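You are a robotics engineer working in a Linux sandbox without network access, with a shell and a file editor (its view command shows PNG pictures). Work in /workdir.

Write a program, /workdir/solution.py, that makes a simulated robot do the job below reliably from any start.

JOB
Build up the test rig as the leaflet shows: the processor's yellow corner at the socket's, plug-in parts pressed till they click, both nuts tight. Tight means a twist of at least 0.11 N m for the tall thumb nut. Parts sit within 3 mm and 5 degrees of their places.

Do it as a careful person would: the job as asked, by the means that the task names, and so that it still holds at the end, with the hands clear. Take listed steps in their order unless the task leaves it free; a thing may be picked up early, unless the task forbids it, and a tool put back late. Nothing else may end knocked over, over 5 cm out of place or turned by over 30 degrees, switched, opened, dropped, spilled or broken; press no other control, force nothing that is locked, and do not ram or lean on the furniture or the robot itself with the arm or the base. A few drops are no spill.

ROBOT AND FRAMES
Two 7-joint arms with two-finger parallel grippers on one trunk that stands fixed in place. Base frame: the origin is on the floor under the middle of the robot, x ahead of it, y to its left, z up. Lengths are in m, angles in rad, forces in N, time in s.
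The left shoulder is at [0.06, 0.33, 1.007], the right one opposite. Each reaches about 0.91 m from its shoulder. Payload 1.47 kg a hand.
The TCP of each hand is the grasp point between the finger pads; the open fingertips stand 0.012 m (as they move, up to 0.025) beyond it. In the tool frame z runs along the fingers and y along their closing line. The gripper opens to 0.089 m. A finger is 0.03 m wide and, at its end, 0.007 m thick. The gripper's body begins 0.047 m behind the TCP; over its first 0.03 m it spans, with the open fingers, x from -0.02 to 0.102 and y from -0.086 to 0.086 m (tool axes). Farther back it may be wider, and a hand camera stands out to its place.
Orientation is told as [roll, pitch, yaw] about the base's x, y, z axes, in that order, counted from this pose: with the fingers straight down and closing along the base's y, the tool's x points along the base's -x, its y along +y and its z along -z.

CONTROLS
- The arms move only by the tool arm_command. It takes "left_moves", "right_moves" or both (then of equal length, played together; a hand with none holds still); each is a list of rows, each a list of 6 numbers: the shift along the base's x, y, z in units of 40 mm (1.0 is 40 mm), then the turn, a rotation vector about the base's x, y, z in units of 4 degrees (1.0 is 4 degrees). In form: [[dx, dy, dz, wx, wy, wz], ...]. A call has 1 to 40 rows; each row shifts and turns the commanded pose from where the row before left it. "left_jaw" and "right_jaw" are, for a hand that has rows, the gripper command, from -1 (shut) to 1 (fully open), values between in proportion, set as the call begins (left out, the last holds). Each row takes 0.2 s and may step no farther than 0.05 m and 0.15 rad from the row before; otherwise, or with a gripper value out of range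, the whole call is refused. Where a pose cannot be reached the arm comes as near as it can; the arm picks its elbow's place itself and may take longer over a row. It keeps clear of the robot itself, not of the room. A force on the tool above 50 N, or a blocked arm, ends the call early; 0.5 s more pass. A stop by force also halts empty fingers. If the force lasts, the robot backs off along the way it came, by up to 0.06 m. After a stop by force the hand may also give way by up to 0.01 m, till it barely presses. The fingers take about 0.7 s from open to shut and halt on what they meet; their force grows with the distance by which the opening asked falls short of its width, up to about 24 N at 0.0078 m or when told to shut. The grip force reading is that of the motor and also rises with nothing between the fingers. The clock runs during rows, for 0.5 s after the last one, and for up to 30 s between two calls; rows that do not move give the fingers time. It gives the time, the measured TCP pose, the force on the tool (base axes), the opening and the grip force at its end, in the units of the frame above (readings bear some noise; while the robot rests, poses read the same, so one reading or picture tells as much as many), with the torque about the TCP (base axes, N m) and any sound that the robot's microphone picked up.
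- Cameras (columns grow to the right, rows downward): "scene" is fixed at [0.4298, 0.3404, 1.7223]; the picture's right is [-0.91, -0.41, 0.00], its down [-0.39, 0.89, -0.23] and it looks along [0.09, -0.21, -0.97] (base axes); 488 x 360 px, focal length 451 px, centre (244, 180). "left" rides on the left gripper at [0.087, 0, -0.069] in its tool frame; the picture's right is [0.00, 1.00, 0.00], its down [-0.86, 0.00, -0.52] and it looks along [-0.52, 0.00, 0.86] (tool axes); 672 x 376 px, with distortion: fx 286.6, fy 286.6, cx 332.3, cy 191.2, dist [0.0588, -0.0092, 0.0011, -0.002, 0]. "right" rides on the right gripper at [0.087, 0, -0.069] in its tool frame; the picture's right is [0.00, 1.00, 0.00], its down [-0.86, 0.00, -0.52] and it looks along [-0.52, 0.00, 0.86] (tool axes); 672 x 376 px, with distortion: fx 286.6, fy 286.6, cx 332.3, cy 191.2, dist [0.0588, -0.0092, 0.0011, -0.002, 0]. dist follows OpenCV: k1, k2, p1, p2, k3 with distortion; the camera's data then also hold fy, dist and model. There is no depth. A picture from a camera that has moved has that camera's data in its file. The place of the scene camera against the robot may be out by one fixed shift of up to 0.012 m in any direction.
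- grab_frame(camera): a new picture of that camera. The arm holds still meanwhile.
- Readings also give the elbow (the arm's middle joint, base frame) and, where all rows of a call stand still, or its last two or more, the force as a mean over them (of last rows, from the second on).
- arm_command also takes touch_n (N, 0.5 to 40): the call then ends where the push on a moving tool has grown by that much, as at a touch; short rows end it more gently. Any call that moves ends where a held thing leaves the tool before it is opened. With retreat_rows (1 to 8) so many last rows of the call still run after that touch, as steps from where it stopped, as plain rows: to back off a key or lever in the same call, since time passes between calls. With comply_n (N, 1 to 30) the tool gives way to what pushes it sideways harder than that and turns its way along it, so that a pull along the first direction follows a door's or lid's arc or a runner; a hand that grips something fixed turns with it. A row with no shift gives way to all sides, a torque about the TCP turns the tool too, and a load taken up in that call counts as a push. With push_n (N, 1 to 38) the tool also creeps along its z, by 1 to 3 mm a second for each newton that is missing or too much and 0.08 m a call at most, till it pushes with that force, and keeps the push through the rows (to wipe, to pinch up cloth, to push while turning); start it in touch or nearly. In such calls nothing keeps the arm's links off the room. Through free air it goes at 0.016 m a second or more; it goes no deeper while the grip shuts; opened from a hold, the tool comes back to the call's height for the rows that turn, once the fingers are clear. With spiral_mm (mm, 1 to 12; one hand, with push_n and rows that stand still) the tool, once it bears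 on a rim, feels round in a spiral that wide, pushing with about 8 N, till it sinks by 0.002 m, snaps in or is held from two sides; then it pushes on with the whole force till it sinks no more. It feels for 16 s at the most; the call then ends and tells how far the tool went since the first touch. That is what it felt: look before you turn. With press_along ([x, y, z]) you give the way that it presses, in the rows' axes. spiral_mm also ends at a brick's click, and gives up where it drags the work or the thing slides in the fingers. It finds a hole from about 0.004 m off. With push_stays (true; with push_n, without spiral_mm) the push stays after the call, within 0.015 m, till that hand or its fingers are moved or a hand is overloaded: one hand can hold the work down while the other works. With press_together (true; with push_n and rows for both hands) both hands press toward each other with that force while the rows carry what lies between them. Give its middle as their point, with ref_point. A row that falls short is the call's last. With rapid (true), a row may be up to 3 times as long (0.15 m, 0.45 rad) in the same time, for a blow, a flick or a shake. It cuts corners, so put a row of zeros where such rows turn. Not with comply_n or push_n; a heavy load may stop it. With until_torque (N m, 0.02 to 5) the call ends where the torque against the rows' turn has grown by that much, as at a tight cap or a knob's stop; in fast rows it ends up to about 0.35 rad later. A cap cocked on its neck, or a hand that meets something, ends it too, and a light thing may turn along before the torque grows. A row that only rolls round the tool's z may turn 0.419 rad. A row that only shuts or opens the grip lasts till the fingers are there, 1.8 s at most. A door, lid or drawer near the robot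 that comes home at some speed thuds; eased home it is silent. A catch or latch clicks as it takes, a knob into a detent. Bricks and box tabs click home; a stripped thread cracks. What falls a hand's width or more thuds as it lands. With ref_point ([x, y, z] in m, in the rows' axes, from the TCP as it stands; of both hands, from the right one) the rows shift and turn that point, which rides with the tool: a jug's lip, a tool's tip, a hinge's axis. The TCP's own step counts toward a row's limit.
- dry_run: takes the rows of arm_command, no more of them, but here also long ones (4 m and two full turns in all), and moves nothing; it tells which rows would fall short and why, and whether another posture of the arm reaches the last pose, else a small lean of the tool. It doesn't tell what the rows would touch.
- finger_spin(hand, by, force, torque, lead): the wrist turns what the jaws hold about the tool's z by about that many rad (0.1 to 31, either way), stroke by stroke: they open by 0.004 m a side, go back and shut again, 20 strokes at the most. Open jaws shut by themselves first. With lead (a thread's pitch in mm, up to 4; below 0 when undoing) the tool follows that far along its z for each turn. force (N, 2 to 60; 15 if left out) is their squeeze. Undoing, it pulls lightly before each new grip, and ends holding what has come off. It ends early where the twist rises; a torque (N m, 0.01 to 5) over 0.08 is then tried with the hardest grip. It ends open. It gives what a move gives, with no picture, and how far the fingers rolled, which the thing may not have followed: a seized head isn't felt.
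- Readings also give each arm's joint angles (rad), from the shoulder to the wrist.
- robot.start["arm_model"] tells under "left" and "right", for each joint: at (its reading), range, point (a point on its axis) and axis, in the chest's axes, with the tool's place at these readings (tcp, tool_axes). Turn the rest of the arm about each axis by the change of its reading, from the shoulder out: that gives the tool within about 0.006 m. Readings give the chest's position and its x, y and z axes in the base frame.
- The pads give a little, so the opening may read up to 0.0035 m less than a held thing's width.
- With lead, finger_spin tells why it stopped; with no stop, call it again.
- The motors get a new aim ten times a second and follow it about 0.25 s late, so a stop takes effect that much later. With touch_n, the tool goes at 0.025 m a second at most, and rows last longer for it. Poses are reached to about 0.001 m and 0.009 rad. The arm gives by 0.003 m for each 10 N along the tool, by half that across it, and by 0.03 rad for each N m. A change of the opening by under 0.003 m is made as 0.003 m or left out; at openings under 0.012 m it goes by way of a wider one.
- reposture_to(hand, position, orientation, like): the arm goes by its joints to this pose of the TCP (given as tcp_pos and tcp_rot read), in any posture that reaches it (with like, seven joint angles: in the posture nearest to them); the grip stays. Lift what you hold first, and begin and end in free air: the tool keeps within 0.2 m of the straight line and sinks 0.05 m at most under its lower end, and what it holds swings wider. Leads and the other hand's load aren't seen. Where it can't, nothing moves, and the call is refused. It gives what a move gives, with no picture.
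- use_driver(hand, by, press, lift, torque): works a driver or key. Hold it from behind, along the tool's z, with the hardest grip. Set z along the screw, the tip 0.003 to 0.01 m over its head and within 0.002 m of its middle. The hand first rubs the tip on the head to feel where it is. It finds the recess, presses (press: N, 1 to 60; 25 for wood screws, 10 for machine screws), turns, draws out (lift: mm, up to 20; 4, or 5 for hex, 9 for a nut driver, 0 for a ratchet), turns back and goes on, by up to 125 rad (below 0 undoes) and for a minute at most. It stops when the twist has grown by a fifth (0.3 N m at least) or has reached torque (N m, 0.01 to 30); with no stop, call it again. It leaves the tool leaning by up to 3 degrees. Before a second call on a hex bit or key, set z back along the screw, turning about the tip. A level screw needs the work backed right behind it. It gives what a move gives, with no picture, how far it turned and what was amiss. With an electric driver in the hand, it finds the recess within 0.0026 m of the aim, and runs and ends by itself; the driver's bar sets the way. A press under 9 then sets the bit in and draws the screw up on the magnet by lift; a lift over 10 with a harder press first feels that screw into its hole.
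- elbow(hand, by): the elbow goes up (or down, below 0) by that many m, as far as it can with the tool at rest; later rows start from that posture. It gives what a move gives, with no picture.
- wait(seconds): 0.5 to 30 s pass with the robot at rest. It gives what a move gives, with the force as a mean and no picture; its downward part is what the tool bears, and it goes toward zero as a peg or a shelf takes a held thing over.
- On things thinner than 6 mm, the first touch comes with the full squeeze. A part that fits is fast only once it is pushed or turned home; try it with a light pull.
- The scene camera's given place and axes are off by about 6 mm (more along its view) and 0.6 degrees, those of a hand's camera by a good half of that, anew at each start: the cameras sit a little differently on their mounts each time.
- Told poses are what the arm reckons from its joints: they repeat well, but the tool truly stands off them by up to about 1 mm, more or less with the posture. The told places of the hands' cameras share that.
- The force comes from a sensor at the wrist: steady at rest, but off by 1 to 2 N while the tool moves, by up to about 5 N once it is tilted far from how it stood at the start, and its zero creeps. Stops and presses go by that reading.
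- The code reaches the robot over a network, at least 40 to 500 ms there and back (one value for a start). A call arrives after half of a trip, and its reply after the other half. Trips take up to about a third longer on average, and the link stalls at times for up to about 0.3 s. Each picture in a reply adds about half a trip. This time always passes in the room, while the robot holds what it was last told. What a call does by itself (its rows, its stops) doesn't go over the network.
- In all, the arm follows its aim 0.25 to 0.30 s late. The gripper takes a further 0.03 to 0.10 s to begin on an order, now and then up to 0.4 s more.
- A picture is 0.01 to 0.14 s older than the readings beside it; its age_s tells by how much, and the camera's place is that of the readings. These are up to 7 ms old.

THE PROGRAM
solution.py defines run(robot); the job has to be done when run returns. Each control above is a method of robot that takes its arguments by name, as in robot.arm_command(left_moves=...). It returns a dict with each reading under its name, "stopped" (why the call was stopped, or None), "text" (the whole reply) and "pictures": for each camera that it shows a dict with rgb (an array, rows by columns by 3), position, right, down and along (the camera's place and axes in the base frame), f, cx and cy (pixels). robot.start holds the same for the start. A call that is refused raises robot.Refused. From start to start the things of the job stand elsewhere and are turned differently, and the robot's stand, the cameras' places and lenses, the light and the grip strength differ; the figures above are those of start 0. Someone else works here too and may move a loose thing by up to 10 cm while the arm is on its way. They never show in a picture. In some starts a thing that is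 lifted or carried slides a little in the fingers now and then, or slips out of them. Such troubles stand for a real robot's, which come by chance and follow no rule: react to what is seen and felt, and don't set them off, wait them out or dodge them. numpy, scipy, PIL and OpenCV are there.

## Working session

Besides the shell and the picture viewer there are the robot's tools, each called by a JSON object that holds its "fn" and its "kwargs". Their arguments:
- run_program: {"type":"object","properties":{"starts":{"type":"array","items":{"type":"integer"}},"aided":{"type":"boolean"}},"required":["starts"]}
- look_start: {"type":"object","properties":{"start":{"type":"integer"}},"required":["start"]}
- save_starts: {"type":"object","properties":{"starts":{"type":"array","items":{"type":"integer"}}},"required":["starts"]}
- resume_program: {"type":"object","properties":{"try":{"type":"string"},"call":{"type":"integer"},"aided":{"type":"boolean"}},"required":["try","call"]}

Start 0 reads:
time: 0.0
left_tcp_pos: [0.4512, 0.4625, 1.054]
left_tcp_rot: [0.0, 0.0, 0.0]
left_force: [0.0, 0.0, 0.0]
left_wrist_torque: [0.0, 0.0, 0.0]
left_width: 0.0889
left_grasp_force: 0.0
left_joint angles: [-0.866, -0.257, 0.475, 2.026, 0.119, 1.346, 2.71]
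left_elbow: [0.0599, 0.2919, 1.3021]
right_tcp_pos: [0.3872, -0.0633, 1.0792]
right_tcp_rot: [0.0, -0.003, 0.002]
right_force: [0.0, 0.0, 0.0]
right_wrist_torque: [0.0, 0.0, 0.0]
right_width: 0.0889
right_grasp_force: 0.1
right_joint angles: [0.656, -0.194, 0.026, 1.927, 0.002, 1.407, -2.461]
right_elbow: [0.0552, -0.3321, 1.305]
chest position: [0.0, 0.0001, 1.007]
chest axes: [[1.0, 0.0, 0.0], [0.0, 1.0, 0.0], [0.0, 0.0, 1.0]]
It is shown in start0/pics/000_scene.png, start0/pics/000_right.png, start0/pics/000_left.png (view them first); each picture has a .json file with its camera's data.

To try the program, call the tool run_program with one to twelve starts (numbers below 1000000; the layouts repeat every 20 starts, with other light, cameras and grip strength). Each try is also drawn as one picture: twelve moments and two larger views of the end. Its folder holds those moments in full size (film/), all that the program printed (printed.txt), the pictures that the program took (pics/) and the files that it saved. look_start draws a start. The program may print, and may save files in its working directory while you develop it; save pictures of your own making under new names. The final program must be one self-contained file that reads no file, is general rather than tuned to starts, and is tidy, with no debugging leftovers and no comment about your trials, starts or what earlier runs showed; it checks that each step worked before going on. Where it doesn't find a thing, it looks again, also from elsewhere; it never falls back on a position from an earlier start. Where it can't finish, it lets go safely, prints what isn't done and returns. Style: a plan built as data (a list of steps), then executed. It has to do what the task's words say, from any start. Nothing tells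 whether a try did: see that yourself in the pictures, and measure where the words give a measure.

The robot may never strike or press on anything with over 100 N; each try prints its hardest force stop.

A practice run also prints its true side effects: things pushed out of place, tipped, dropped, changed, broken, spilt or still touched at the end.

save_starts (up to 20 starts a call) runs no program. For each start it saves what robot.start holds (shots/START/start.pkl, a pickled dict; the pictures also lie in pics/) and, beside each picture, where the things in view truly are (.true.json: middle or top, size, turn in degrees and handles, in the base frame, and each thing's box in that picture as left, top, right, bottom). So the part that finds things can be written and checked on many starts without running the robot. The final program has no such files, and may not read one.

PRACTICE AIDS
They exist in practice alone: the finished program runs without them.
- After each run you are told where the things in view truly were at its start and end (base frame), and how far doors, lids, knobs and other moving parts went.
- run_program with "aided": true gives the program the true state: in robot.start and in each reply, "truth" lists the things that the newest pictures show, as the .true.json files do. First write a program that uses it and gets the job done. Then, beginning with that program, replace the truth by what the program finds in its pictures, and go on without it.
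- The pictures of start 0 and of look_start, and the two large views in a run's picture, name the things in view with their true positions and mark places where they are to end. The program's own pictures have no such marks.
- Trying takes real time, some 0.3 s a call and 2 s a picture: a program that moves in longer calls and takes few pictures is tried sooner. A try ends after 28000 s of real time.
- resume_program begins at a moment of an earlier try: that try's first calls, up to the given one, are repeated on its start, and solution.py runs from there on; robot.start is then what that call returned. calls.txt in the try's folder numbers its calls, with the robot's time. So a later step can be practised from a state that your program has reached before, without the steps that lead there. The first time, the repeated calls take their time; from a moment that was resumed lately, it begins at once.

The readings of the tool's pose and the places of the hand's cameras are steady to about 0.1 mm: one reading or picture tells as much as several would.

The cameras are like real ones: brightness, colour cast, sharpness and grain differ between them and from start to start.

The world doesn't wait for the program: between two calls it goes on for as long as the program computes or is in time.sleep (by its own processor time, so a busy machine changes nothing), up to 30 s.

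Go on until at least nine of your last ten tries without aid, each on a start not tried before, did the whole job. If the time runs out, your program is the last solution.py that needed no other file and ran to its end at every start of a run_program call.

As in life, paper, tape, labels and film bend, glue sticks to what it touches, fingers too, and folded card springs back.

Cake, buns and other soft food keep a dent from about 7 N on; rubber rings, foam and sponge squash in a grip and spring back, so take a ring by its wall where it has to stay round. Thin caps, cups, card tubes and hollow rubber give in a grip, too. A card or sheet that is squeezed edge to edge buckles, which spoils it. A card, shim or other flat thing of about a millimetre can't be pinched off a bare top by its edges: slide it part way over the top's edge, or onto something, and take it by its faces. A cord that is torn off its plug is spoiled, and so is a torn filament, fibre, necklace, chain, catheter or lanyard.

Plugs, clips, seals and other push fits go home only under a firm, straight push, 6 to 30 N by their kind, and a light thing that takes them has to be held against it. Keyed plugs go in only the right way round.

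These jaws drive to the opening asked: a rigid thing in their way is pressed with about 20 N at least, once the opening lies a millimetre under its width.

```bash
cd /workdir && ls -laR . | head -50 && cat start0/pics/*.json
```

```text
.:
total 16
drwxr-xr-x  4 agent agent 4096 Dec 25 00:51 .
drwxr-xr-x 22 root  root  4096 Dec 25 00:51 ..
drwxr-xr-x  2 agent agent 4096 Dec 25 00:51 pics
drwxr-xr-x  3 agent agent 4096 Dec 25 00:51 start0

./pics:
total 8
drwxr-xr-x 2 agent agent 4096 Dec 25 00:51 .
drwxr-xr-x 4 agent agent 4096 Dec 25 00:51 ..

./start0:
total 12
drwxr-xr-x 3 agent agent 4096 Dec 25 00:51 .
drwxr-xr-x 4 agent agent 4096 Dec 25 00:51 ..
drwxr-xr-x 2 agent agent 4096 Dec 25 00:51 pics

./start0/pics:
total 1072
drwxr-xr-x 2 agent agent   4096 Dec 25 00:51 .
drwxr-xr-x 3 agent agent   4096 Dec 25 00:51 ..
-rw-r--r-- 1 agent agent    272 Jan  1  1970 000_left.json
-rw-r--r-- 1 agent agent 387993 Jan  1  1970 000_left.png
-rw-r--r-- 1 agent agent    274 Jan  1  1970 000_right.json
-rw-r--r-- 1 agent agent 389685 Jan  1  1970 000_right.png
-rw-r--r-- 1 agent agent    198 Jan  1  1970 000_scene.json
-rw-r--r-- 1 agent agent 294339 Jan  1  1970 000_scene.png
{"position": [0.3653, 0.463, 1.1246], "right": [-0.0006, 1.0, 0.0002], "down": [0.8559, 0.0004, 0.5171], "along": [0.5171, 0.0005, -0.8559], "f": 286.6, "cx": 332.3, "cy": 191.2, "fy": 286.6, "dist": [0.0588, -0.0092, 0.0011, -0.002, 0], "model": "radial", "age_s": 0.048}{"position": [0.3005, -0.0629, 1.1481], "right": [-0.002, 1.0, -0.0003], "down": [0.8539, 0.0019, 0.5205], "along": [0.5205, 0.0008, -0.8539], "f": 286.6, "cx": 332.3, "cy": 191.2, "fy": 286.6, "dist": [0.0588, -0.0092, 0.0011, -0.002, 0], "model": "radial", "age_s": 0.035}{"position": [0.4298, 0.3404, 1.7223], "right": [-0.9142, -0.4052,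 0.0], "down": [-0.3946, 0.8903, -0.2273], "along": [0.0921, -0.2078, -0.9738], "f": 450.7, "cx": 244.0, "cy": 180.0, "age_s": 0.07}
```

View /workdir/start0/pics/000_scene.png

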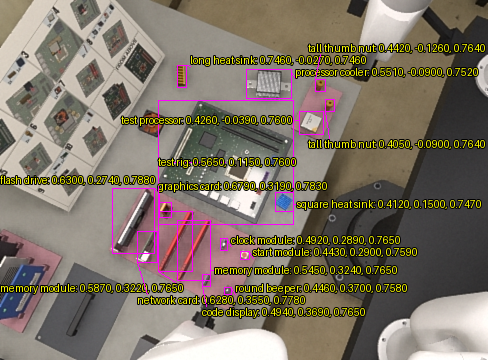

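View /workdir/start0/pics/000_right.png

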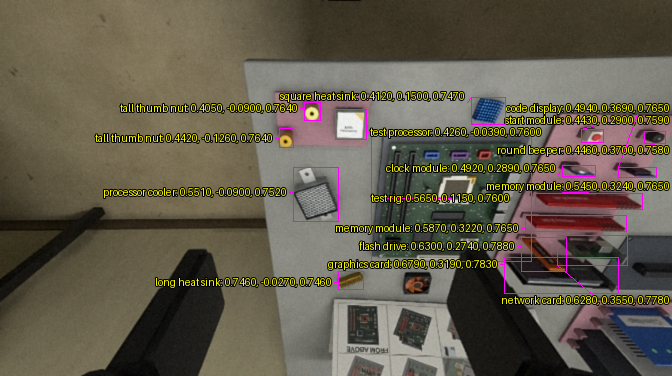

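View /workdir/start0/pics/000_left.png

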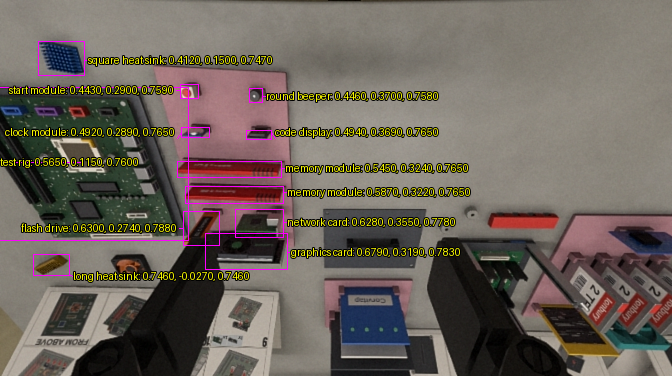

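{"fn": "save_starts", "kwargs": {"starts": [0,1,2,3,4,5,6,7,8,9,10,11,12,13,14,15,16,17,18,19]}}

```text
shots/0: start.pkl, pics/000_scene.true.json, pics/000_right.true.json, pics/000_left.true.json
shots/1: start.pkl, pics/000_scene.true.json, pics/000_right.true.json, pics/000_left.true.json
shots/2: start.pkl, pics/000_scene.true.json, pics/000_right.true.json, pics/000_left.true.json
shots/3: start.pkl, pics/000_scene.true.json, pics/000_right.true.json, pics/000_left.true.json
shots/4: start.pkl, pics/000_scene.true.json, pics/000_right.true.json, pics/000_left.true.json
shots/5: start.pkl, pics/000_scene.true.json, pics/000_right.true.json, pics/000_left.true.json
shots/6: start.pkl, pics/000_scene.true.json, pics/000_right.true.json, pics/000_left.true.json
shots/7: start.pkl, pics/000_scene.true.json, pics/000_right.true.json, pics/000_left.true.json
shots/8: start.pkl, pics/000_scene.true.json, pics/000_right.true.json, pics/000_left.true.json
shots/9: start.pkl, pics/000_scene.true.json, pics/000_right.true.json, pics/000_left.true.json
shots/10: start.pkl, pics/000_scene.true.json, pics/000_right.true.json, pics/000_left.true.json
shots/11: start.pkl, pics/000_scene.true.json, pics/000_right.true.json, pics/000_left.true.json
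shots/12: start.pkl, pics/000_scene.true.json, pics/000_right.true.json, pics/000_left.true.json
shots/13: start.pkl, pics/000_scene.true.json, pics/000_right.true.json, pics/000_left.true.json
shots/14: start.pkl, pics/000_scene.true.json, pics/000_right.true.json, pics/000_left.true.json
shots/15: start.pkl, pics/000_scene.true.json, pics/000_right.true.json, pics/000_left.true.json
shots/16: start.pkl, pics/000_scene.true.json, pics/000_right.true.json, pics/000_left.true.json
shots/17: start.pkl, pics/000_scene.true.json, pics/000_right.true.json, pics/000_left.true.json
shots/18: start.pkl, pics/000_scene.true.json, pics/000_right.true.json, pics/000_left.true.json
shots/19: start.pkl, pics/000_scene.true.json, pics/000_right.true.json, pics/000_left.true.json
```

```bash
cd /workdir && nproc && free -g && python3 -c "import sys,cv2,scipy,numpy;print(sys.version,cv2.__version__,scipy.__version__,numpy.__version__)"; pip list 2>/dev/null
```

```text
2
               total        used        free      shared  buff/cache   available
Mem:               3           0           3           0           0           3
Swap:              0           0           0
3.13.15 (main, Aug  5 2026, 12:25:43) [GCC 15.3.0] 4.12.0 1.16.1 2.3.5
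```

```bash
cd /workdir && ls shots/0 shots/0/pics && cat shots/0/pics/000_scene.true.json && python3 -c "
import pickle
s=pickle.load(open('shots/0/start.pkl','rb'))
for k,v in s.items():
    if k=='pictures':
        for c,p in v.items(): print(c,{a:(b if a!='rgb' else b.shape) for a,b in p.items()})
    else: print(k,':',v)
"
```

```text
shots/0:
pics
start.pkl

shots/0/pics:
000_left.json
000_left.png
000_left.true.json
000_right.json
000_right.png
000_right.true.json
000_scene.json
000_scene.png
000_scene.true.json
{"time_s": 0.0, "things": [{"name": "test rig", "centre": [0.565, 0.115, 0.76], "size": [0.21, 0.236, 0.039], "yaw": -90.0, "tilt": 0, "foot_top_z": [0.74, 0.779], "box": [158, 100, 293, 224]}, {"name": "test processor", "centre": [0.426, -0.039, 0.76], "size": [0.04, 0.04, 0.005], "yaw": -91.0, "tilt": 0, "foot_top_z": [0.758, 0.763], "box": [299, 111, 323, 134]}, {"name": "processor cooler", "centre": [0.551, -0.09, 0.752], "size": [0.104, 0.055, 0.024], "yaw": 20.0, "tilt": 0, "foot_top_z": [0.74, 0.764], "box": [246, 69, 291, 98]}, {"name": "memory module", "centre": [0.545, 0.324, 0.765], "size": [0.006, 0.133, 0.034], "yaw": 178.0, "tilt": 0, "foot_top_z": [0.748, 0.782], "box": [177, 220, 210, 280]}, {"name": "memory module", "centre": [0.587, 0.322, 0.765], "size": [0.006, 0.133, 0.034], "yaw": 178.0, "tilt": 0, "foot_top_z": [0.748, 0.782], "box": [158, 211, 192, 271]}, {"name": "graphics card", "centre": [0.679, 0.319, 0.783], "size": [0.138, 0.015, 0.07], "yaw": -92.0, "tilt": 2, "foot_top_z": [0.748, 0.818], "box": [112, 188, 154, 253]}, {"name": "network card", "centre": [0.628, 0.355, 0.778], "size": [0.063, 0.016, 0.06], "yaw": -92.0, "tilt": 2, "foot_top_z": [0.748, 0.808], "box": [137, 231, 157, 262]}, {"name": "flash drive", "centre":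 [0.63, 0.274, 0.788], "size": [0.022, 0.005, 0.08], "yaw": -92.0, "tilt": 2, "foot_top_z": [0.748, 0.828], "box": [159, 202, 171, 217]}, {"name": "round beeper", "centre": [0.446, 0.37, 0.758], "size": [0.014, 0.014, 0.021], "yaw": -92.0, "tilt": 0, "foot_top_z": [0.748, 0.769], "box": [224, 287, 231, 294]}, {"name": "start module", "centre": [0.443, 0.29, 0.759], "size": [0.014, 0.014, 0.022], "yaw": -92.0, "tilt": 0, "foot_top_z": [0.748, 0.77], "box": [240, 251, 249, 259]}, {"name": "code display", "centre": [0.494, 0.369, 0.765], "size": [0.026, 0.006, 0.034], "yaw": -92.0, "tilt": 1, "foot_top_z": [0.748, 0.782], "box": [202, 274, 210, 286]}, {"name": "clock module", "centre": [0.492, 0.289, 0.765], "size": [0.024, 0.006, 0.035], "yaw": -92.0, "tilt": 1, "foot_top_z": [0.748, 0.783], "box": [220, 238, 227, 250]}, {"name": "square heat sink", "centre": [0.412, 0.15, 0.747], "size": [0.028, 0.028, 0.015], "yaw": -100.0, "tilt": 0, "foot_top_z": [0.74, 0.755], "box": [275, 192, 293, 211]}, {"name": "long heat sink", "centre": [0.746, -0.027, 0.746], "size": [0.048, 0.012, 0.018], "yaw": 117.0, "tilt": 90, "foot_top_z": [0.74, 0.752], "box": [177, 65, 186, 87]}, {"name": "tall thumb nut", "centre": [0.405, -0.09, 0.764], "size": [0.018, 0.018, 0.033], "yaw": 89.0, "tilt": 0, "foot_top_z": [0.748, 0.781], "box": [325, 99, 334, 111]}, {"name": "tall thumb nut", "centre": [0.442, -0.126, 0.764], "size": [0.018, 0.018, 0.033], "yaw": 89.0, "tilt": 0, "foot_top_z": [0.748, 0.781], "box": [315, 79, 325, 91]}]}stopped : None
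text : time: 0.0
left_tcp_pos: [0.4512, 0.4625, 1.054]
left_tcp_rot: [0.0, 0.0, 0.0]
left_force: [0.0, 0.0, 0.0]
left_wrist_torque: [0.0, 0.0, 0.0]
left_width: 0.0889
left_grasp_force: 0.0
left_joint angles: [-0.866, -0.257, 0.475, 2.026, 0.119, 1.346, 2.71]
left_elbow: [0.0599, 0.2919, 1.3021]
right_tcp_pos: [0.3872, -0.0633, 1.0792]
right_tcp_rot: [0.0, -0.003, 0.002]
right_force: [0.0, 0.0, 0.0]
right_wrist_torque: [0.0, 0.0, 0.0]
right_width: 0.0889
right_grasp_force: 0.1
right_joint angles: [0.656, -0.194, 0.026, 1.927, 0.002, 1.407, -2.461]
right_elbow: [0.0552, -0.3321, 1.305]
chest position: [0.0, 0.0001, 1.007]
chest axes: [[1.0, 0.0, 0.0], [0.0, 1.0, 0.0], [0.0, 0.0, 1.0]]
time : 0.0
left_tcp_pos : [0.4512, 0.4625, 1.054]
left_tcp_rot : [0.0, 0.0, 0.0]
left_force : [0.0, 0.0, 0.0]
left_wrist_torque : [0.0, 0.0, 0.0]
left_width : 0.0889
left_grasp_force : 0.0
left_joint angles : [-0.866, -0.257, 0.475, 2.026, 0.119, 1.346, 2.71]
left_elbow : [0.0599, 0.2919, 1.3021]
right_tcp_pos : [0.3872, -0.0633, 1.0792]
right_tcp_rot : [0.0, -0.003, 0.002]
right_force : [0.0, 0.0, 0.0]
right_wrist_torque : [0.0, 0.0, 0.0]
right_width : 0.0889
right_grasp_force : 0.1
right_joint angles : [0.656, -0.194, 0.026, 1.927, 0.002, 1.407, -2.461]
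right_elbow : [0.0552, -0.3321, 1.305]
chest position : [0.0, 0.0001, 1.007]
chest axes : [[1.0, 0.0, 0.0], [0.0, 1.0, 0.0], [0.0, 0.0, 1.0]]
scene {'position': array([0.4298, 0.3404, 1.7223]), 'right': array([-0.9142, -0.4052,  0.    ]), 'down': array([-0.3946,  0.8903, -0.2273]), 'along': array([ 0.0921, -0.2078, -0.9738]), 'f': 450.7, 'cx': 244.0, 'cy': 180.0, 'age_s': 0.07, 'rgb': (360, 488, 3)}
right {'position': array([ 0.3005, -0.0629,  1.1481]), 'right': array([-2.e-03,  1.e+00, -3.e-04]), 'down': array([0.8539, 0.0019, 0.5205]), 'along': array([ 5.205e-01,  8.000e-04, -8.539e-01]), 'f': 286.6, 'cx': 332.3, 'cy': 191.2, 'fy': 286.6, 'dist': array([ 0.0588, -0.0092,  0.0011, -0.002 ,  0.    ]), 'model': 'radial', 'age_s': 0.035, 'rgb': (376, 672, 3)}
left {'position': array([0.3653, 0.463 , 1.1246]), 'right': array([-6.e-04,  1.e+00,  2.e-04]), 'down': array([8.559e-01, 4.000e-04, 5.171e-01]), 'along': array([ 5.171e-01,  5.000e-04, -8.559e-01]), 'f': 286.6, 'cx': 332.3, 'cy': 191.2, 'fy': 286.6, 'dist': array([ 0.0588, -0.0092,  0.0011, -0.002 ,  0.    ]), 'model': 'radial', 'age_s': 0.048, 'rgb': (376, 672, 3)}
arm_model : {'left': {'at': [-0.86621, -0.25587, 0.47456, 2.0258, 0.11921, 1.34617, 2.70997], 'range': [[-3.05433, 3.05433], [-2.02458, 2.05949], [-3.05433, 3.05433], [-0.05236, 3.15905], [-3.05433, 3.05433], [-1.65806, 3.10669], [-3.05433, 3.05433]], 'point': [[0.06, 0.33, 0.0], [0.06, 0.33, 0.0], [0.012, 0.2735, 0.2835], [0.0595, 0.2924, 0.2953], [0.3822, 0.4309, 0.2939], [0.3822, 0.4309, 0.2939], [0.4512, 0.4626, 0.1969]], 'axis': [[0.0, 0.0, -1.0], [-0.7618, 0.6478, 0.0], [0.1639, 0.1928, -0.9675], [-0.3913, 0.913, 0.1156], [-0.8855, -0.4077, 0.223], [-0.4183, 0.9083, -0.0002], [0.0002, 0.0003, 1.0]], 'slides': [False, False, False, False, False, False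, False], 'tcp': [0.4512, 0.4626, 0.0471], 'tool_axes': [[-1.0, 0.0001, 0.0002], [0.0001, 1.0, -0.0003], [-0.0002, -0.0003, -1.0]]}, 'right': {'at': [0.65694, -0.19443, 0.02548, 1.92737, 0.00192, 1.40621, -2.46161], 'range': [[-3.05433, 3.05433], [-2.02458, 2.05949], [-3.05433, 3.05433], [-0.05236, 3.15905], [-3.05433, 3.05433], [-1.65806, 3.10669], [-3.05433, 3.05433]], 'point': [[0.06, -0.33, 0.0], [0.06, -0.33, 0.0], [0.0152, -0.3646, 0.2875], [0.0551, -0.3321, 0.2976], [0.3272, -0.111, 0.3188], [0.3272, -0.111, 0.3188], [0.3866, -0.0632, 0.222]], 'axis': [[0.0, 0.0, 1.0], [-0.6108, 0.7918, 0.0], [-0.153, -0.118, 0.9812], [-0.6303, 0.7763, -0.0049], [0.7667, 0.6214, -0.1615], [-0.6301, 0.7765, -0.003], [0.0037, -0.0008, -1.0]], 'slides': [False, False, False, False, False, False, False], 'tcp': [0.3871, -0.0634, 0.0722], 'tool_axes': [[-1.0, -0.0017, -0.0037], [-0.0017, 1.0, -0.0008], [0.0037, -0.0008, -1.0]]}}
```

```bash
cd /workdir && mkdir -p v && python3 -c "
from PIL import Image
import numpy as np
for k in range(4):
    W=Image.new('RGB',(488*2*2,360*2*2))
    for i in range(4):
        s=k*4+i
        im=Image.open(f'shots/{s}/pics/000_scene.png').resize((976,720),Image.LANCZOS)
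        W.paste(im,((i%2)*976,(i//2)*720))
    W.save(f'v/scenes{k}.png')
"; python3 -c "
import json
for s in range(20):
    names=set()
    t=json.load(open(f'/workdir/shots/{s}/pics/000_scene.true.json'))['things']
    print(s,len(t),[(x['name'],x['centre'][:2],x['yaw']) for x in t if x['name'] in('test rig','test processor','processor cooler','graphics card')])
"
```

```text
0 16 [('test rig', [0.565, 0.115], -90.0), ('test processor', [0.426, -0.039], -91.0), ('processor cooler', [0.551, -0.09], 20.0), ('graphics card', [0.679, 0.319], -92.0)]
1 16 [('test rig', [0.465, -0.035], -90.0), ('test processor', [0.31, -0.186], -92.0), ('processor cooler', [0.407, -0.24], 102.0), ('graphics card', [0.568, 0.187], -87.0)]
2 16 [('test rig', [0.459, 0.067], -87.0), ('test processor', [0.307, -0.102], -86.0), ('processor cooler', [0.497, -0.118], -115.0), ('graphics card', [0.597, 0.286], -90.0)]
3 16 [('test rig', [0.405, 0.067], -88.0), ('test processor', [0.27, -0.092], -90.0), ('processor cooler', [0.378, -0.146], -105.0), ('graphics card', [0.571, 0.276], -90.0)]
4 16 [('test rig', [0.597, 0.076], -89.0), ('test processor', [0.505, -0.103], -87.0), ('processor cooler', [0.653, -0.112], 114.0), ('graphics card', [0.764, 0.304], -89.0)]
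5 16 [('test rig', [0.546, -0.032], -89.0), ('test processor', [0.443, -0.204], -93.0), ('processor cooler', [0.535, -0.218], -91.0), ('graphics card', [0.701, 0.172], -94.0)]
6 16 [('test rig', [0.6, -0.083], -89.0), ('test processor', [0.42, -0.196], -88.0), ('processor cooler', [0.52, -0.292], -98.0), ('graphics card', [0.715, 0.14], -91.0)]
7 16 [('test rig', [0.587, 0.063], -90.0), ('test processor', [0.458, -0.098], -82.0), ('processor cooler', [0.584, -0.136], -84.0), ('graphics card', [0.767, 0.296], -84.0)]
8 16 [('test rig', [0.42, -0.032], -89.0), ('test processor', [0.329, -0.199], -100.0), ('processor cooler', [0.451, -0.222], -18.0), ('graphics card', [0.542, 0.185], -93.0)]
9 16 [('test rig', [0.417, 0.07], -91.0), ('test processor', [0.283, -0.087], -90.0), ('processor cooler', [0.392, -0.155], -93.0), ('graphics card', [0.564, 0.293], -87.0)]
10 16 [('test rig', [0.549, -0.035], -89.0), ('test processor', [0.372, -0.196], -86.0), ('processor cooler', [0.481, -0.234], 97.0), ('graphics card', [0.629, 0.177], -90.0)]
11 16 [('test rig', [0.381, -0.03], -93.0), ('test processor', [0.275, -0.207], -90.0), ('processor cooler', [0.36, -0.214], -89.0), ('graphics card', [0.494, 0.188], -88.0)]
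12 16 [('test rig', [0.565, 0.015], -90.0), ('test processor', [0.433, -0.137], -90.0), ('processor cooler', [0.625, -0.185], 137.0), ('graphics card', [0.64, 0.246], -83.0)]
13 16 [('test rig', [0.515, 0.115], -90.0), ('test processor', [0.428, -0.059], -94.0), ('processor cooler', [0.344, 0.059], 102.0), ('graphics card', [0.646, 0.328], -94.0)]
14 16 [('test rig', [0.563, -0.041], -94.0), ('test processor', [0.354, -0.126], -89.0), ('processor cooler', [0.485, -0.224], -96.0), ('graphics card', [0.635, 0.172], -96.0)]
15 16 [('test rig', [0.565, 0.015], -90.0), ('test processor', [0.438, -0.156], -91.0), ('processor cooler', [0.546, -0.172], 59.0), ('graphics card', [0.637, 0.232], -92.0)]
16 16 [('test rig', [0.616, 0.07], -88.0), ('test processor', [0.476, -0.089], -87.0), ('processor cooler', [0.566, -0.112], -89.0), ('graphics card', [0.682, 0.276], -93.0)]
17 16 [('test rig', [0.633, 0.016], -91.0), ('test processor', [0.482, -0.15], -101.0), ('processor cooler', [0.597, -0.161], -90.0), ('graphics card', [0.742, 0.235], -89.0)]
18 16 [('test rig', [0.449, 0.071], -91.0), ('test processor', [0.335, -0.097], -94.0), ('processor cooler', [0.474, -0.139], -13.0), ('graphics card', [0.571, 0.288], -91.0)]
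19 16 [('test rig', [0.495, 0.069], -91.0), ('test processor', [0.389, -0.096], -96.0), ('processor cooler', [0.481, -0.143], -87.0), ('graphics card', [0.584, 0.301], -86.0)]
```

View /workdir/v/scenes0.png

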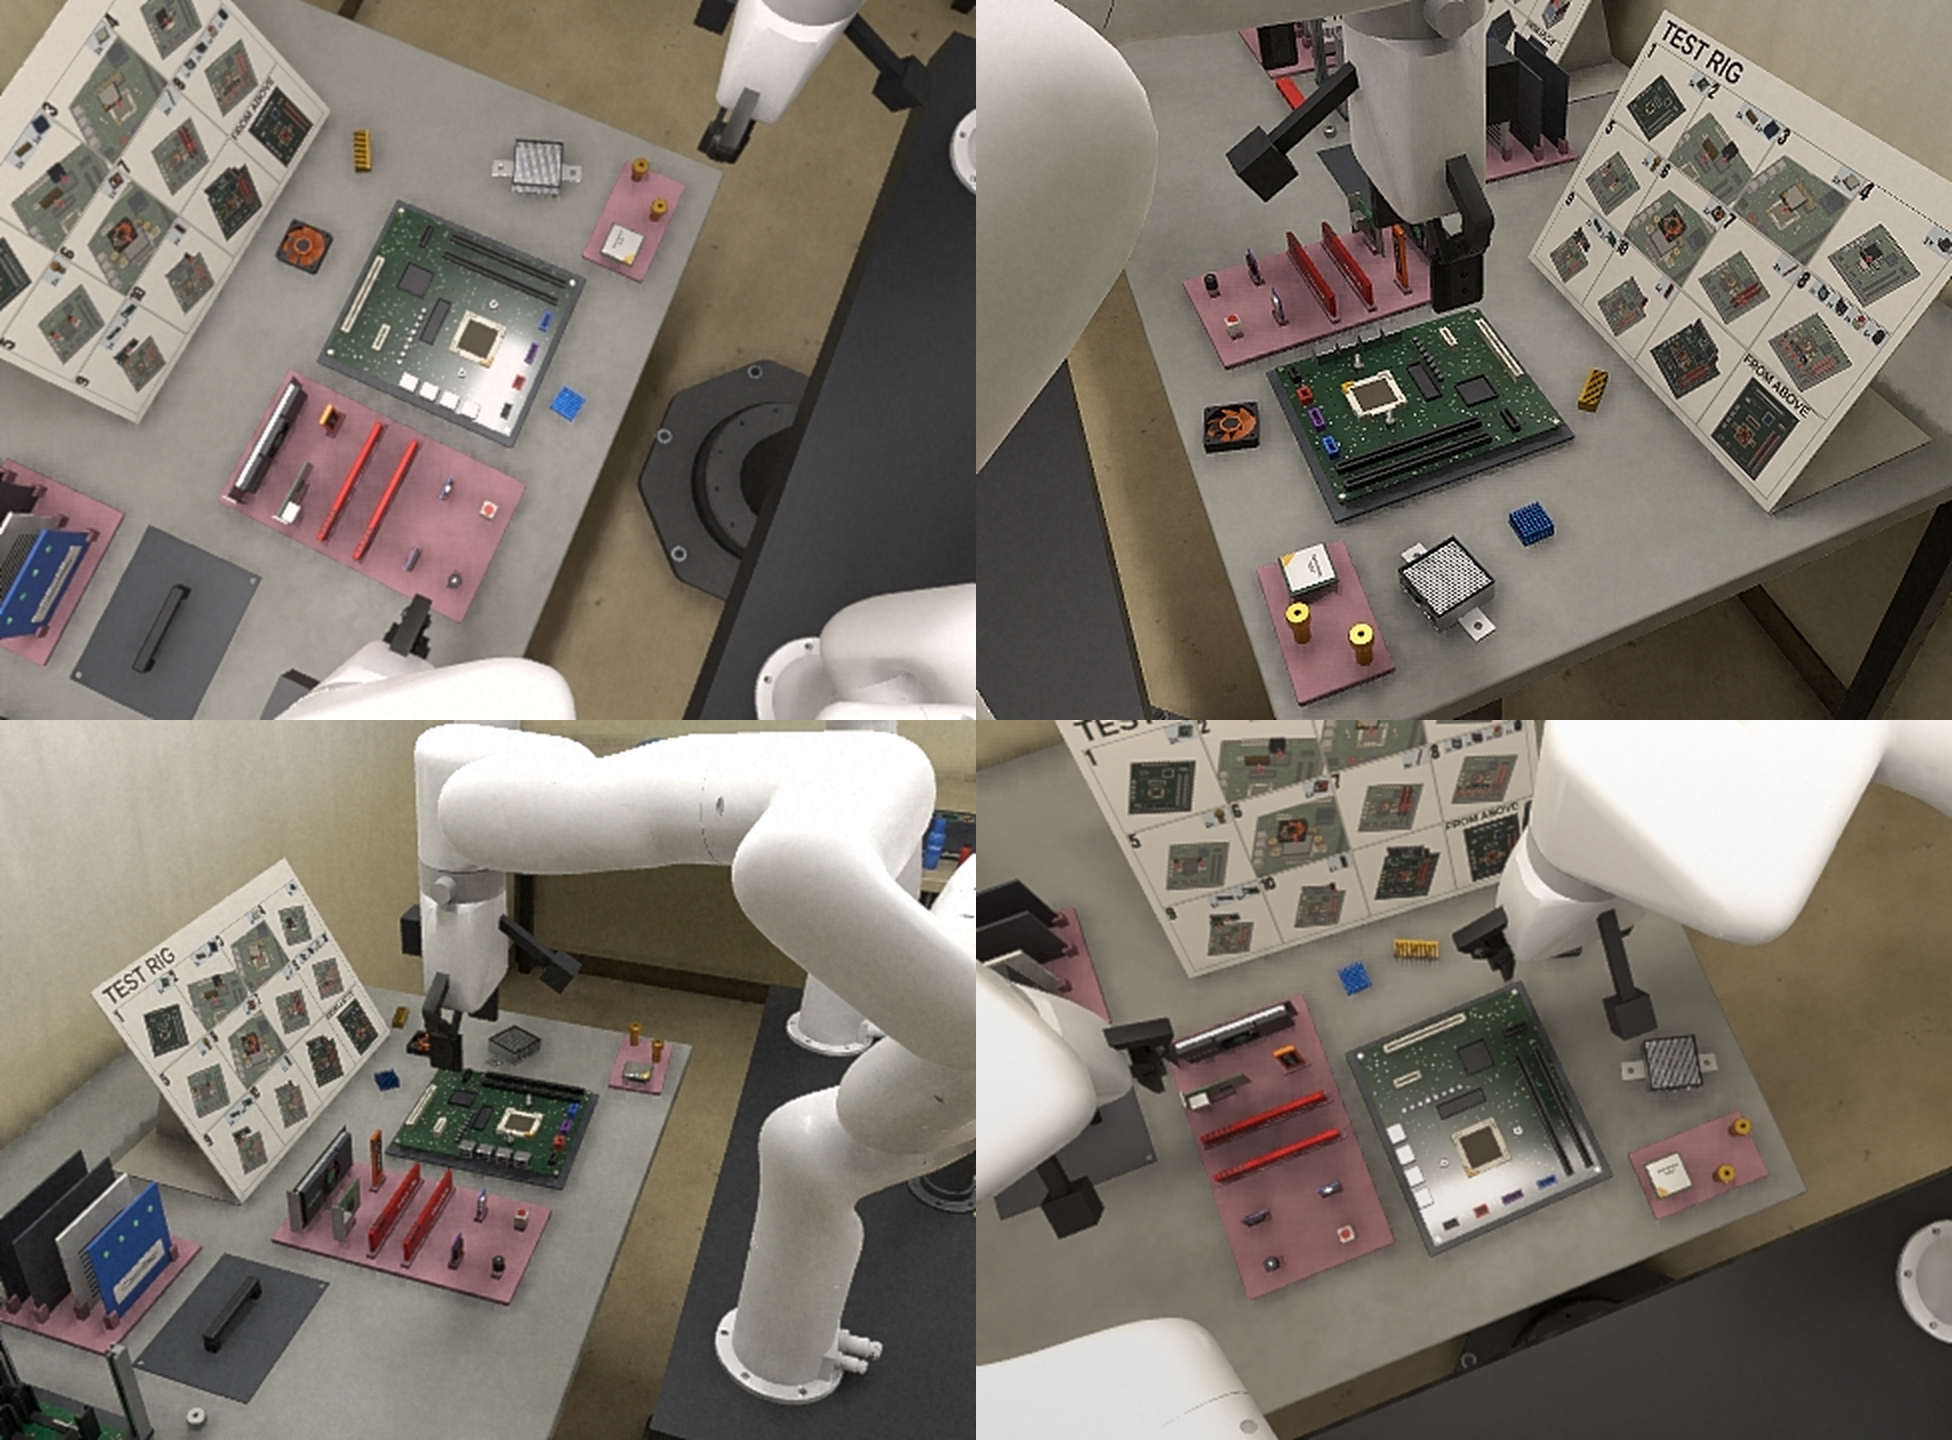

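View /workdir/v/scenes1.png

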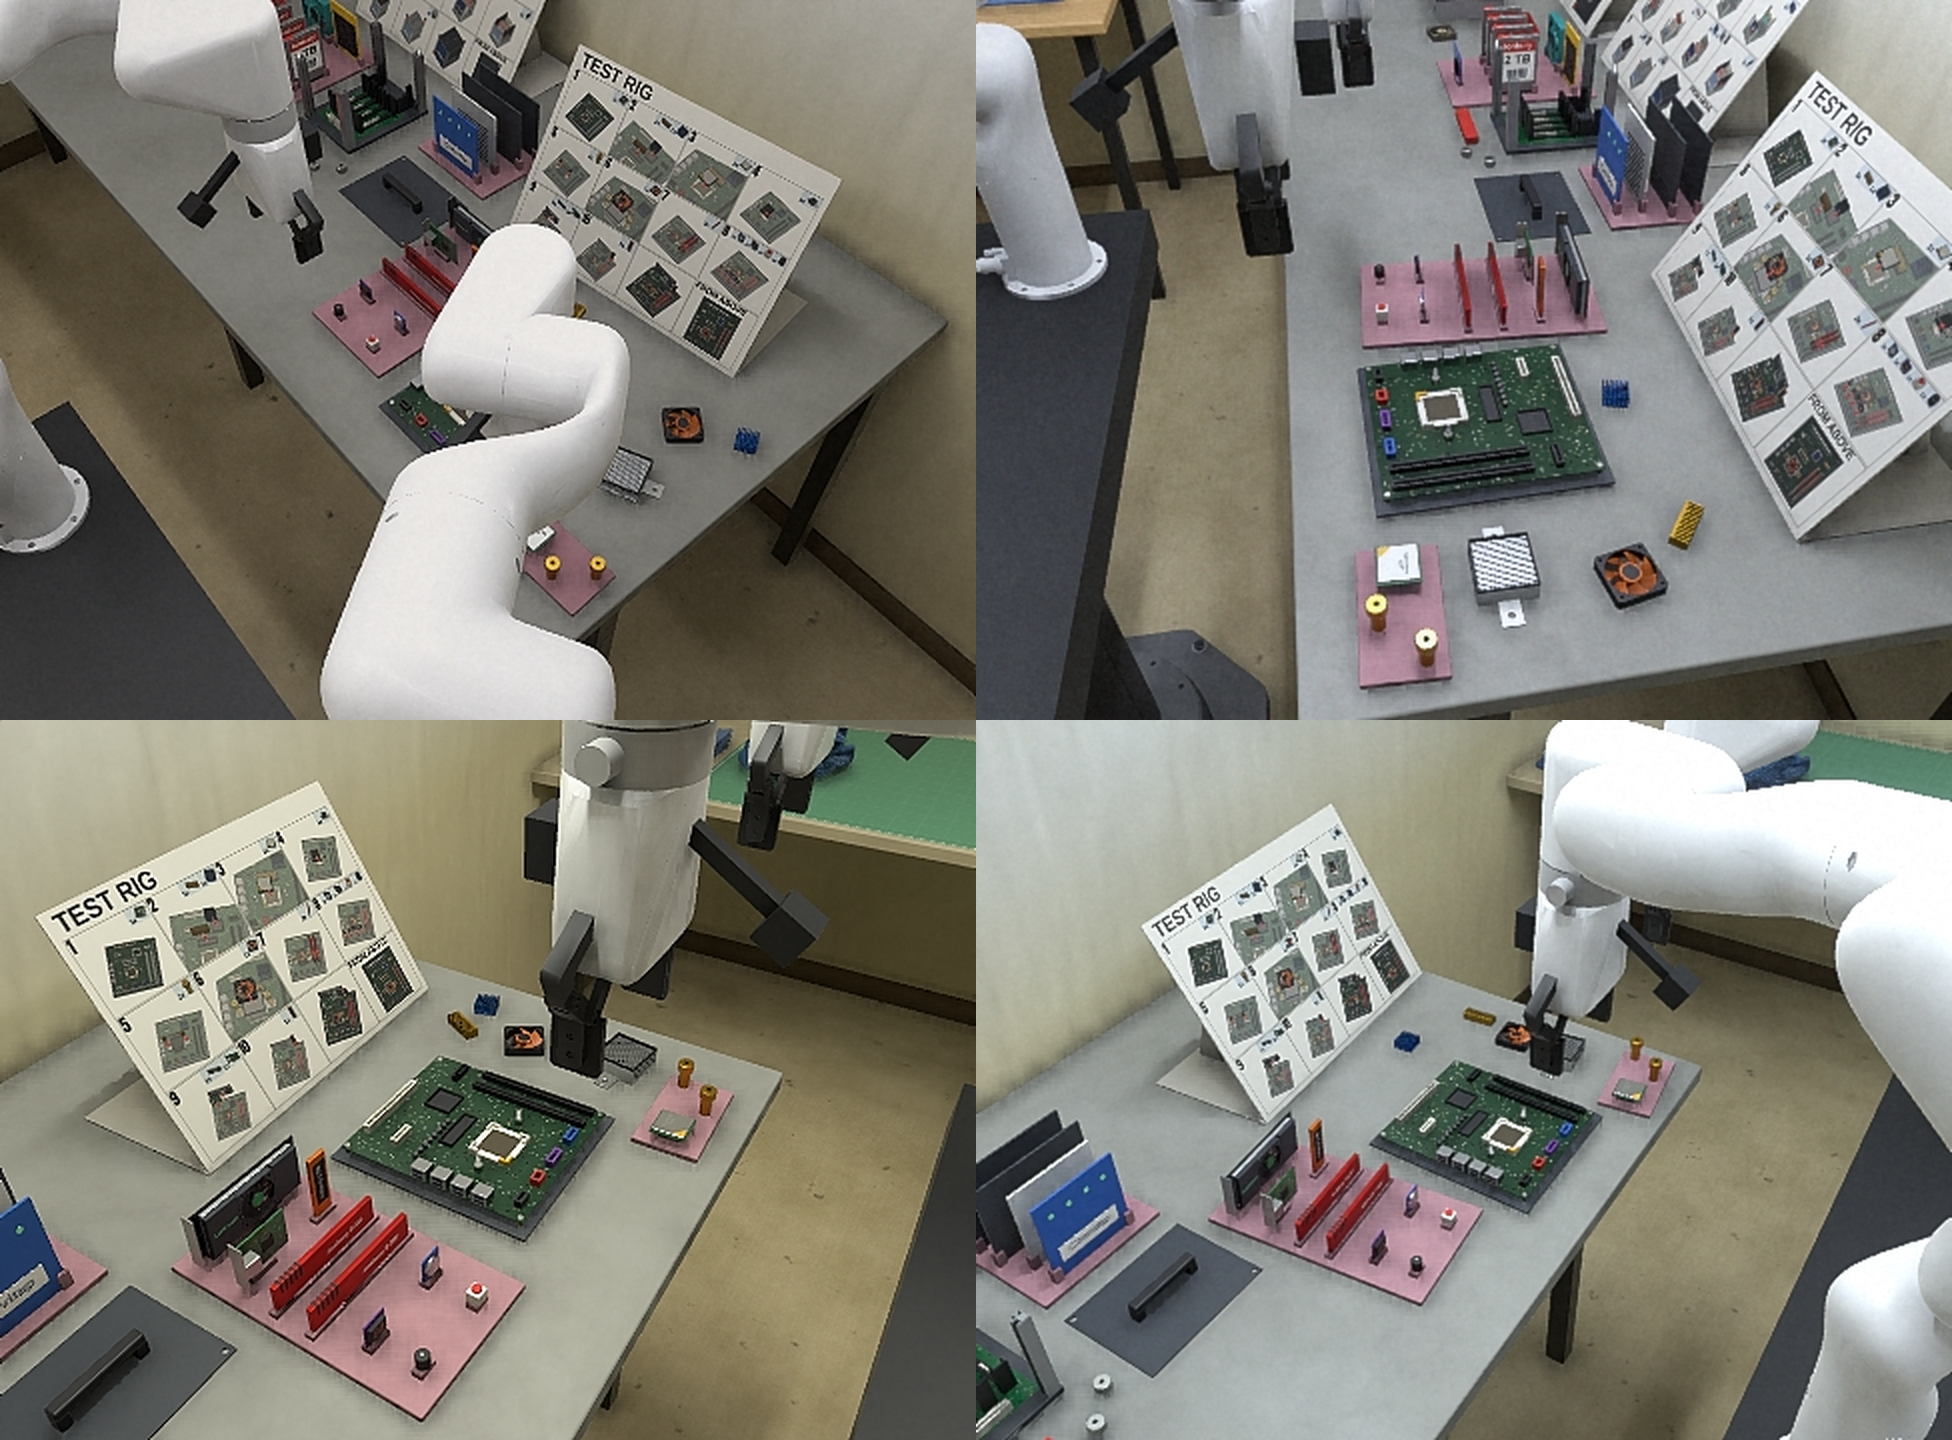

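```bash
cd /workdir && python3 -c "
import json,pickle,numpy as np
for s in range(20):
    st=pickle.load(open(f'shots/{s}/start.pkl','rb'))
    print(s,st['left_tcp_pos'],st['left_tcp_rot'],st['right_tcp_pos'],st['right_tcp_rot'],st['chest position'],st['pictures']['scene']['position'],st['pictures']['scene']['f'],st['pictures']['left']['f'],st['pictures']['left']['rgb'].shape, st['pictures']['left'].get('dist'))
print()
for s in range(20):
    T={}
    for c in ('scene','left','right'):
        for x in json.load(open(f'/workdir/shots/{s}/pics/000_{c}.true.json'))['things']:
            T[(x['name'],tuple(x['centre']))]=x
    print(s,len(T),sorted(set(k[0] for k in T)) if s<2 else '', [x['foot_top_z'] for x in T.values() if x['name']=='test rig'])
"
```

```text
0 [0.4512, 0.4625, 1.054] [0.0, 0.0, 0.0] [0.3872, -0.0633, 1.0792] [0.0, -0.003, 0.002] [0.0, 0.0001, 1.007] [0.4298 0.3404 1.7223] 450.7 286.6 (376, 672, 3) [ 0.0588 -0.0092  0.0011 -0.002   0.    ]
1 [0.4232, 0.1871, 1.0381] [0.0, 0.0, 0.0] [0.4159, -0.2021, 1.0528] [-0.002, 0.0, 0.002] [-0.0, -0.0, 1.007] [ 0.2328 -0.6654  1.4106] 488.0 286.6 (376, 672, 3) [ 0.0588 -0.0092  0.0011 -0.002   0.    ]
2 [0.4038, 0.31, 1.0391] [0.0, 0.002, 0.0] [0.5071, -0.0287, 1.0838] [0.0, 0.0, 0.0] [-0.0, 0.0001, 1.0069] [0.0937 1.0682 1.5348] 494.5 286.6 (376, 672, 3) [ 0.0588 -0.0092  0.0011 -0.002   0.    ]
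3 [0.4718, 0.3496, 1.0588] [0.0, 0.001, 0.0] [0.4622, -0.016, 1.0464] [0.0, 0.0, 0.0] [0.0, 0.0, 1.0072] [0.2562 0.1423 1.7052] 448.3 286.6 (376, 672, 3) [ 0.0588 -0.0092  0.0011 -0.002   0.    ]
4 [0.4424, 0.2639, 1.0401] [0.0, 0.0, 0.0] [0.4399, -0.1442, 1.0378] [0.0, 0.0, 0.002] [0.0001, 0.0001, 1.0071] [ 0.0945 -0.5134  1.846 ] 494.5 286.6 (376, 672, 3) [ 0.0588 -0.0092  0.0011 -0.002   0.    ]
5 [0.4615, 0.2529, 1.0301] [0.0, 0.0, 0.0] [0.3772, -0.1065, 1.0778] [0.002, -0.002, 0.0] [0.0001, 0.0001, 1.007] [ 0.4209 -0.6509  1.4055] 429.2 286.6 (376, 672, 3) [ 0.0588 -0.0092  0.0011 -0.002   0.    ]
6 [0.3777, 0.1037, 1.0877] [-0.002, 0.0, 0.002] [0.3883, -0.2521, 1.0918] [0.0, -0.003, 0.0] [-0.0, -0.0001, 1.007] [0.1986 0.5226 1.3858] 445.5 286.6 (376, 672, 3) [ 0.0588 -0.0092  0.0011 -0.002   0.    ]
7 [0.4017, 0.2304, 1.0791] [0.0, -0.002, -0.002] [0.4443, -0.1276, 1.0191] [0.002, 0.0, 0.002] [0.0001, 0.0001, 1.0069] [0.0861 0.9074 1.6184] 494.5 286.6 (376, 672, 3) [ 0.0588 -0.0092  0.0011 -0.002   0.    ]
8 [0.4345, 0.1598, 1.0498] [0.0, 0.0, 0.002] [0.429, -0.1738, 1.0324] [0.0, 0.0, 0.0] [0.0002, 0.0, 1.0071] [ 0.2717 -0.763   1.3321] 433.7 286.6 (376, 672, 3) [ 0.0588 -0.0092  0.0011 -0.002   0.    ]
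9 [0.4585, 0.4488, 1.0797] [0.0, 0.0, 0.0] [0.4627, -0.0111, 1.036] [0.0, 0.0, 0.002] [-0.0, -0.0002, 1.0071] [ 0.2348 -0.6078  1.3144] 455.7 286.6 (376, 672, 3) [ 0.0588 -0.0092  0.0011 -0.002   0.    ]
10 [0.4361, 0.154, 1.0039] [0.0, 0.0, 0.001] [0.4082, -0.2172, 1.0518] [0.0, 0.0, 0.0] [-0.0001, -0.0003, 1.0069] [0.1255 0.8769 1.6727] 494.5 286.6 (376, 672, 3) [ 0.0588 -0.0092  0.0011 -0.002   0.    ]
11 [0.4281, 0.1756, 1.0326] [0.0, 0.0, 0.0] [0.5649, -0.3041, 1.0023] [0.0, 0.0, -0.002] [-0.0, 0.0, 1.0069] [ 0.2089 -0.1046  1.7386] 460.2 286.6 (376, 672, 3) [ 0.0588 -0.0092  0.0011 -0.002   0.    ]
12 [0.4149, 0.2047, 1.0816] [0.0, 0.0, 0.0] [0.4439, -0.1316, 1.0332] [0.0, 0.0, 0.0] [0.0002, -0.0001, 1.0068] [0.311  0.5757 1.5571] 486.4 286.6 (376, 672, 3) [ 0.0588 -0.0092  0.0011 -0.002   0.    ]
13 [0.3721, 0.2752, 1.0707] [0.0, 0.0, 0.0] [0.3871, -0.0617, 1.0658] [0.0, 0.0, 0.0] [-0.0, 0.0002, 1.007] [0.3685 0.1515 1.7176] 384.9 286.6 (376, 672, 3) [ 0.0588 -0.0092  0.0011 -0.002   0.    ]
14 [0.4193, 0.1948, 1.0742] [0.0, 0.0, 0.0] [0.445, -0.1268, 0.9844] [0.002, 0.0, -0.002] [-0.0, 0.0001, 1.007] [0.2799 0.6788 1.3328] 474.4 286.6 (376, 672, 3) [ 0.0588 -0.0092  0.0011 -0.002   0.    ]
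15 [0.3968, 0.2371, 1.0493] [0.002, 0.0, -0.002] [0.4408, -0.1404, 1.0069] [0.0, 0.0, 0.0] [-0.0001, 0.0, 1.007] [0.3595 0.6104 1.5329] 425.4 286.6 (376, 672, 3) [ 0.0588 -0.0092  0.0011 -0.002   0.    ]
16 [0.3969, 0.2379, 1.0809] [0.0, -0.002, 0.002] [0.454, -0.0902, 0.9981] [0.0, 0.0, 0.0] [0.0001, 0.0001, 1.007] [ 0.0951 -0.4654  1.8706] 494.5 286.6 (376, 672, 3) [ 0.0588 -0.0092  0.0011 -0.002   0.    ]
17 [0.4849, 0.2873, 1.0215] [-0.005, -0.002, 0.0] [0.4404, -0.142, 1.0321] [0.0, 0.0, 0.0] [-0.0002, 0.0, 1.007] [ 0.0827 -1.3205  1.7192] 494.5 286.6 (376, 672, 3) [ 0.0588 -0.0092  0.0011 -0.002   0.    ]
18 [0.4589, 0.3758, 1.0091] [0.0, 0.0, 0.002] [0.457, -0.073, 1.0288] [-0.002, 0.002, 0.0] [-0.0, 0.0, 1.0069] [0.108  0.169  1.7141] 494.5 286.6 (376, 672, 3) [ 0.0588 -0.0092  0.0011 -0.002   0.    ]
19 [0.4725, 0.3563, 1.0425] [-0.002, 0.002, 0.002] [0.4546, -0.0869, 1.0495] [0.0, 0.0, 0.0] [0.0001, 0.0002, 1.007] [ 0.0952 -0.8265  1.6006] 494.5 286.6 (376, 672, 3) [ 0.0588 -0.0092  0.0011 -0.002   0.    ]

0 16 ['clock module', 'code display', 'flash drive', 'graphics card', 'long heat sink', 'memory module', 'network card', 'processor cooler', 'round beeper', 'square heat sink', 'start module', 'tall thumb nut', 'test processor', 'test rig'] [[0.74, 0.779]]
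1 16 ['clock module', 'code display', 'flash drive', 'graphics card', 'long heat sink', 'memory module', 'network card', 'processor cooler', 'round beeper', 'square heat sink', 'start module', 'tall thumb nut', 'test processor', 'test rig'] [[0.74, 0.779]]
2 16  [[0.74, 0.779]]
3 16  [[0.74, 0.779]]
4 16  [[0.74, 0.779]]
5 16  [[0.74, 0.779]]
6 16  [[0.74, 0.779]]
7 16  [[0.74, 0.779]]
8 16  [[0.74, 0.779]]
9 16  [[0.74, 0.779]]
10 16  [[0.74, 0.779]]
11 16  [[0.74, 0.779]]
12 16  [[0.74, 0.779]]
13 16  [[0.74, 0.779]]
14 16  [[0.74, 0.779]]
15 16  [[0.74, 0.779]]
16 16  [[0.74, 0.779]]
17 16  [[0.74, 0.779]]
18 16  [[0.74, 0.779]]
19 16  [[0.74, 0.779]]
```

```bash
cd /workdir && python3 -c "
from PIL import Image
W=Image.new('RGB',(672*2,376*4))
for i,c in enumerate(['left','right']):
    im=Image.open(f'shots/0/pics/000_{c}.png').resize((672*2,376*2),Image.LANCZOS).rotate(180)
    W.paste(im,(0,i*376*2))
W.save('v/a.png')
"
```

```text
(no output)
```

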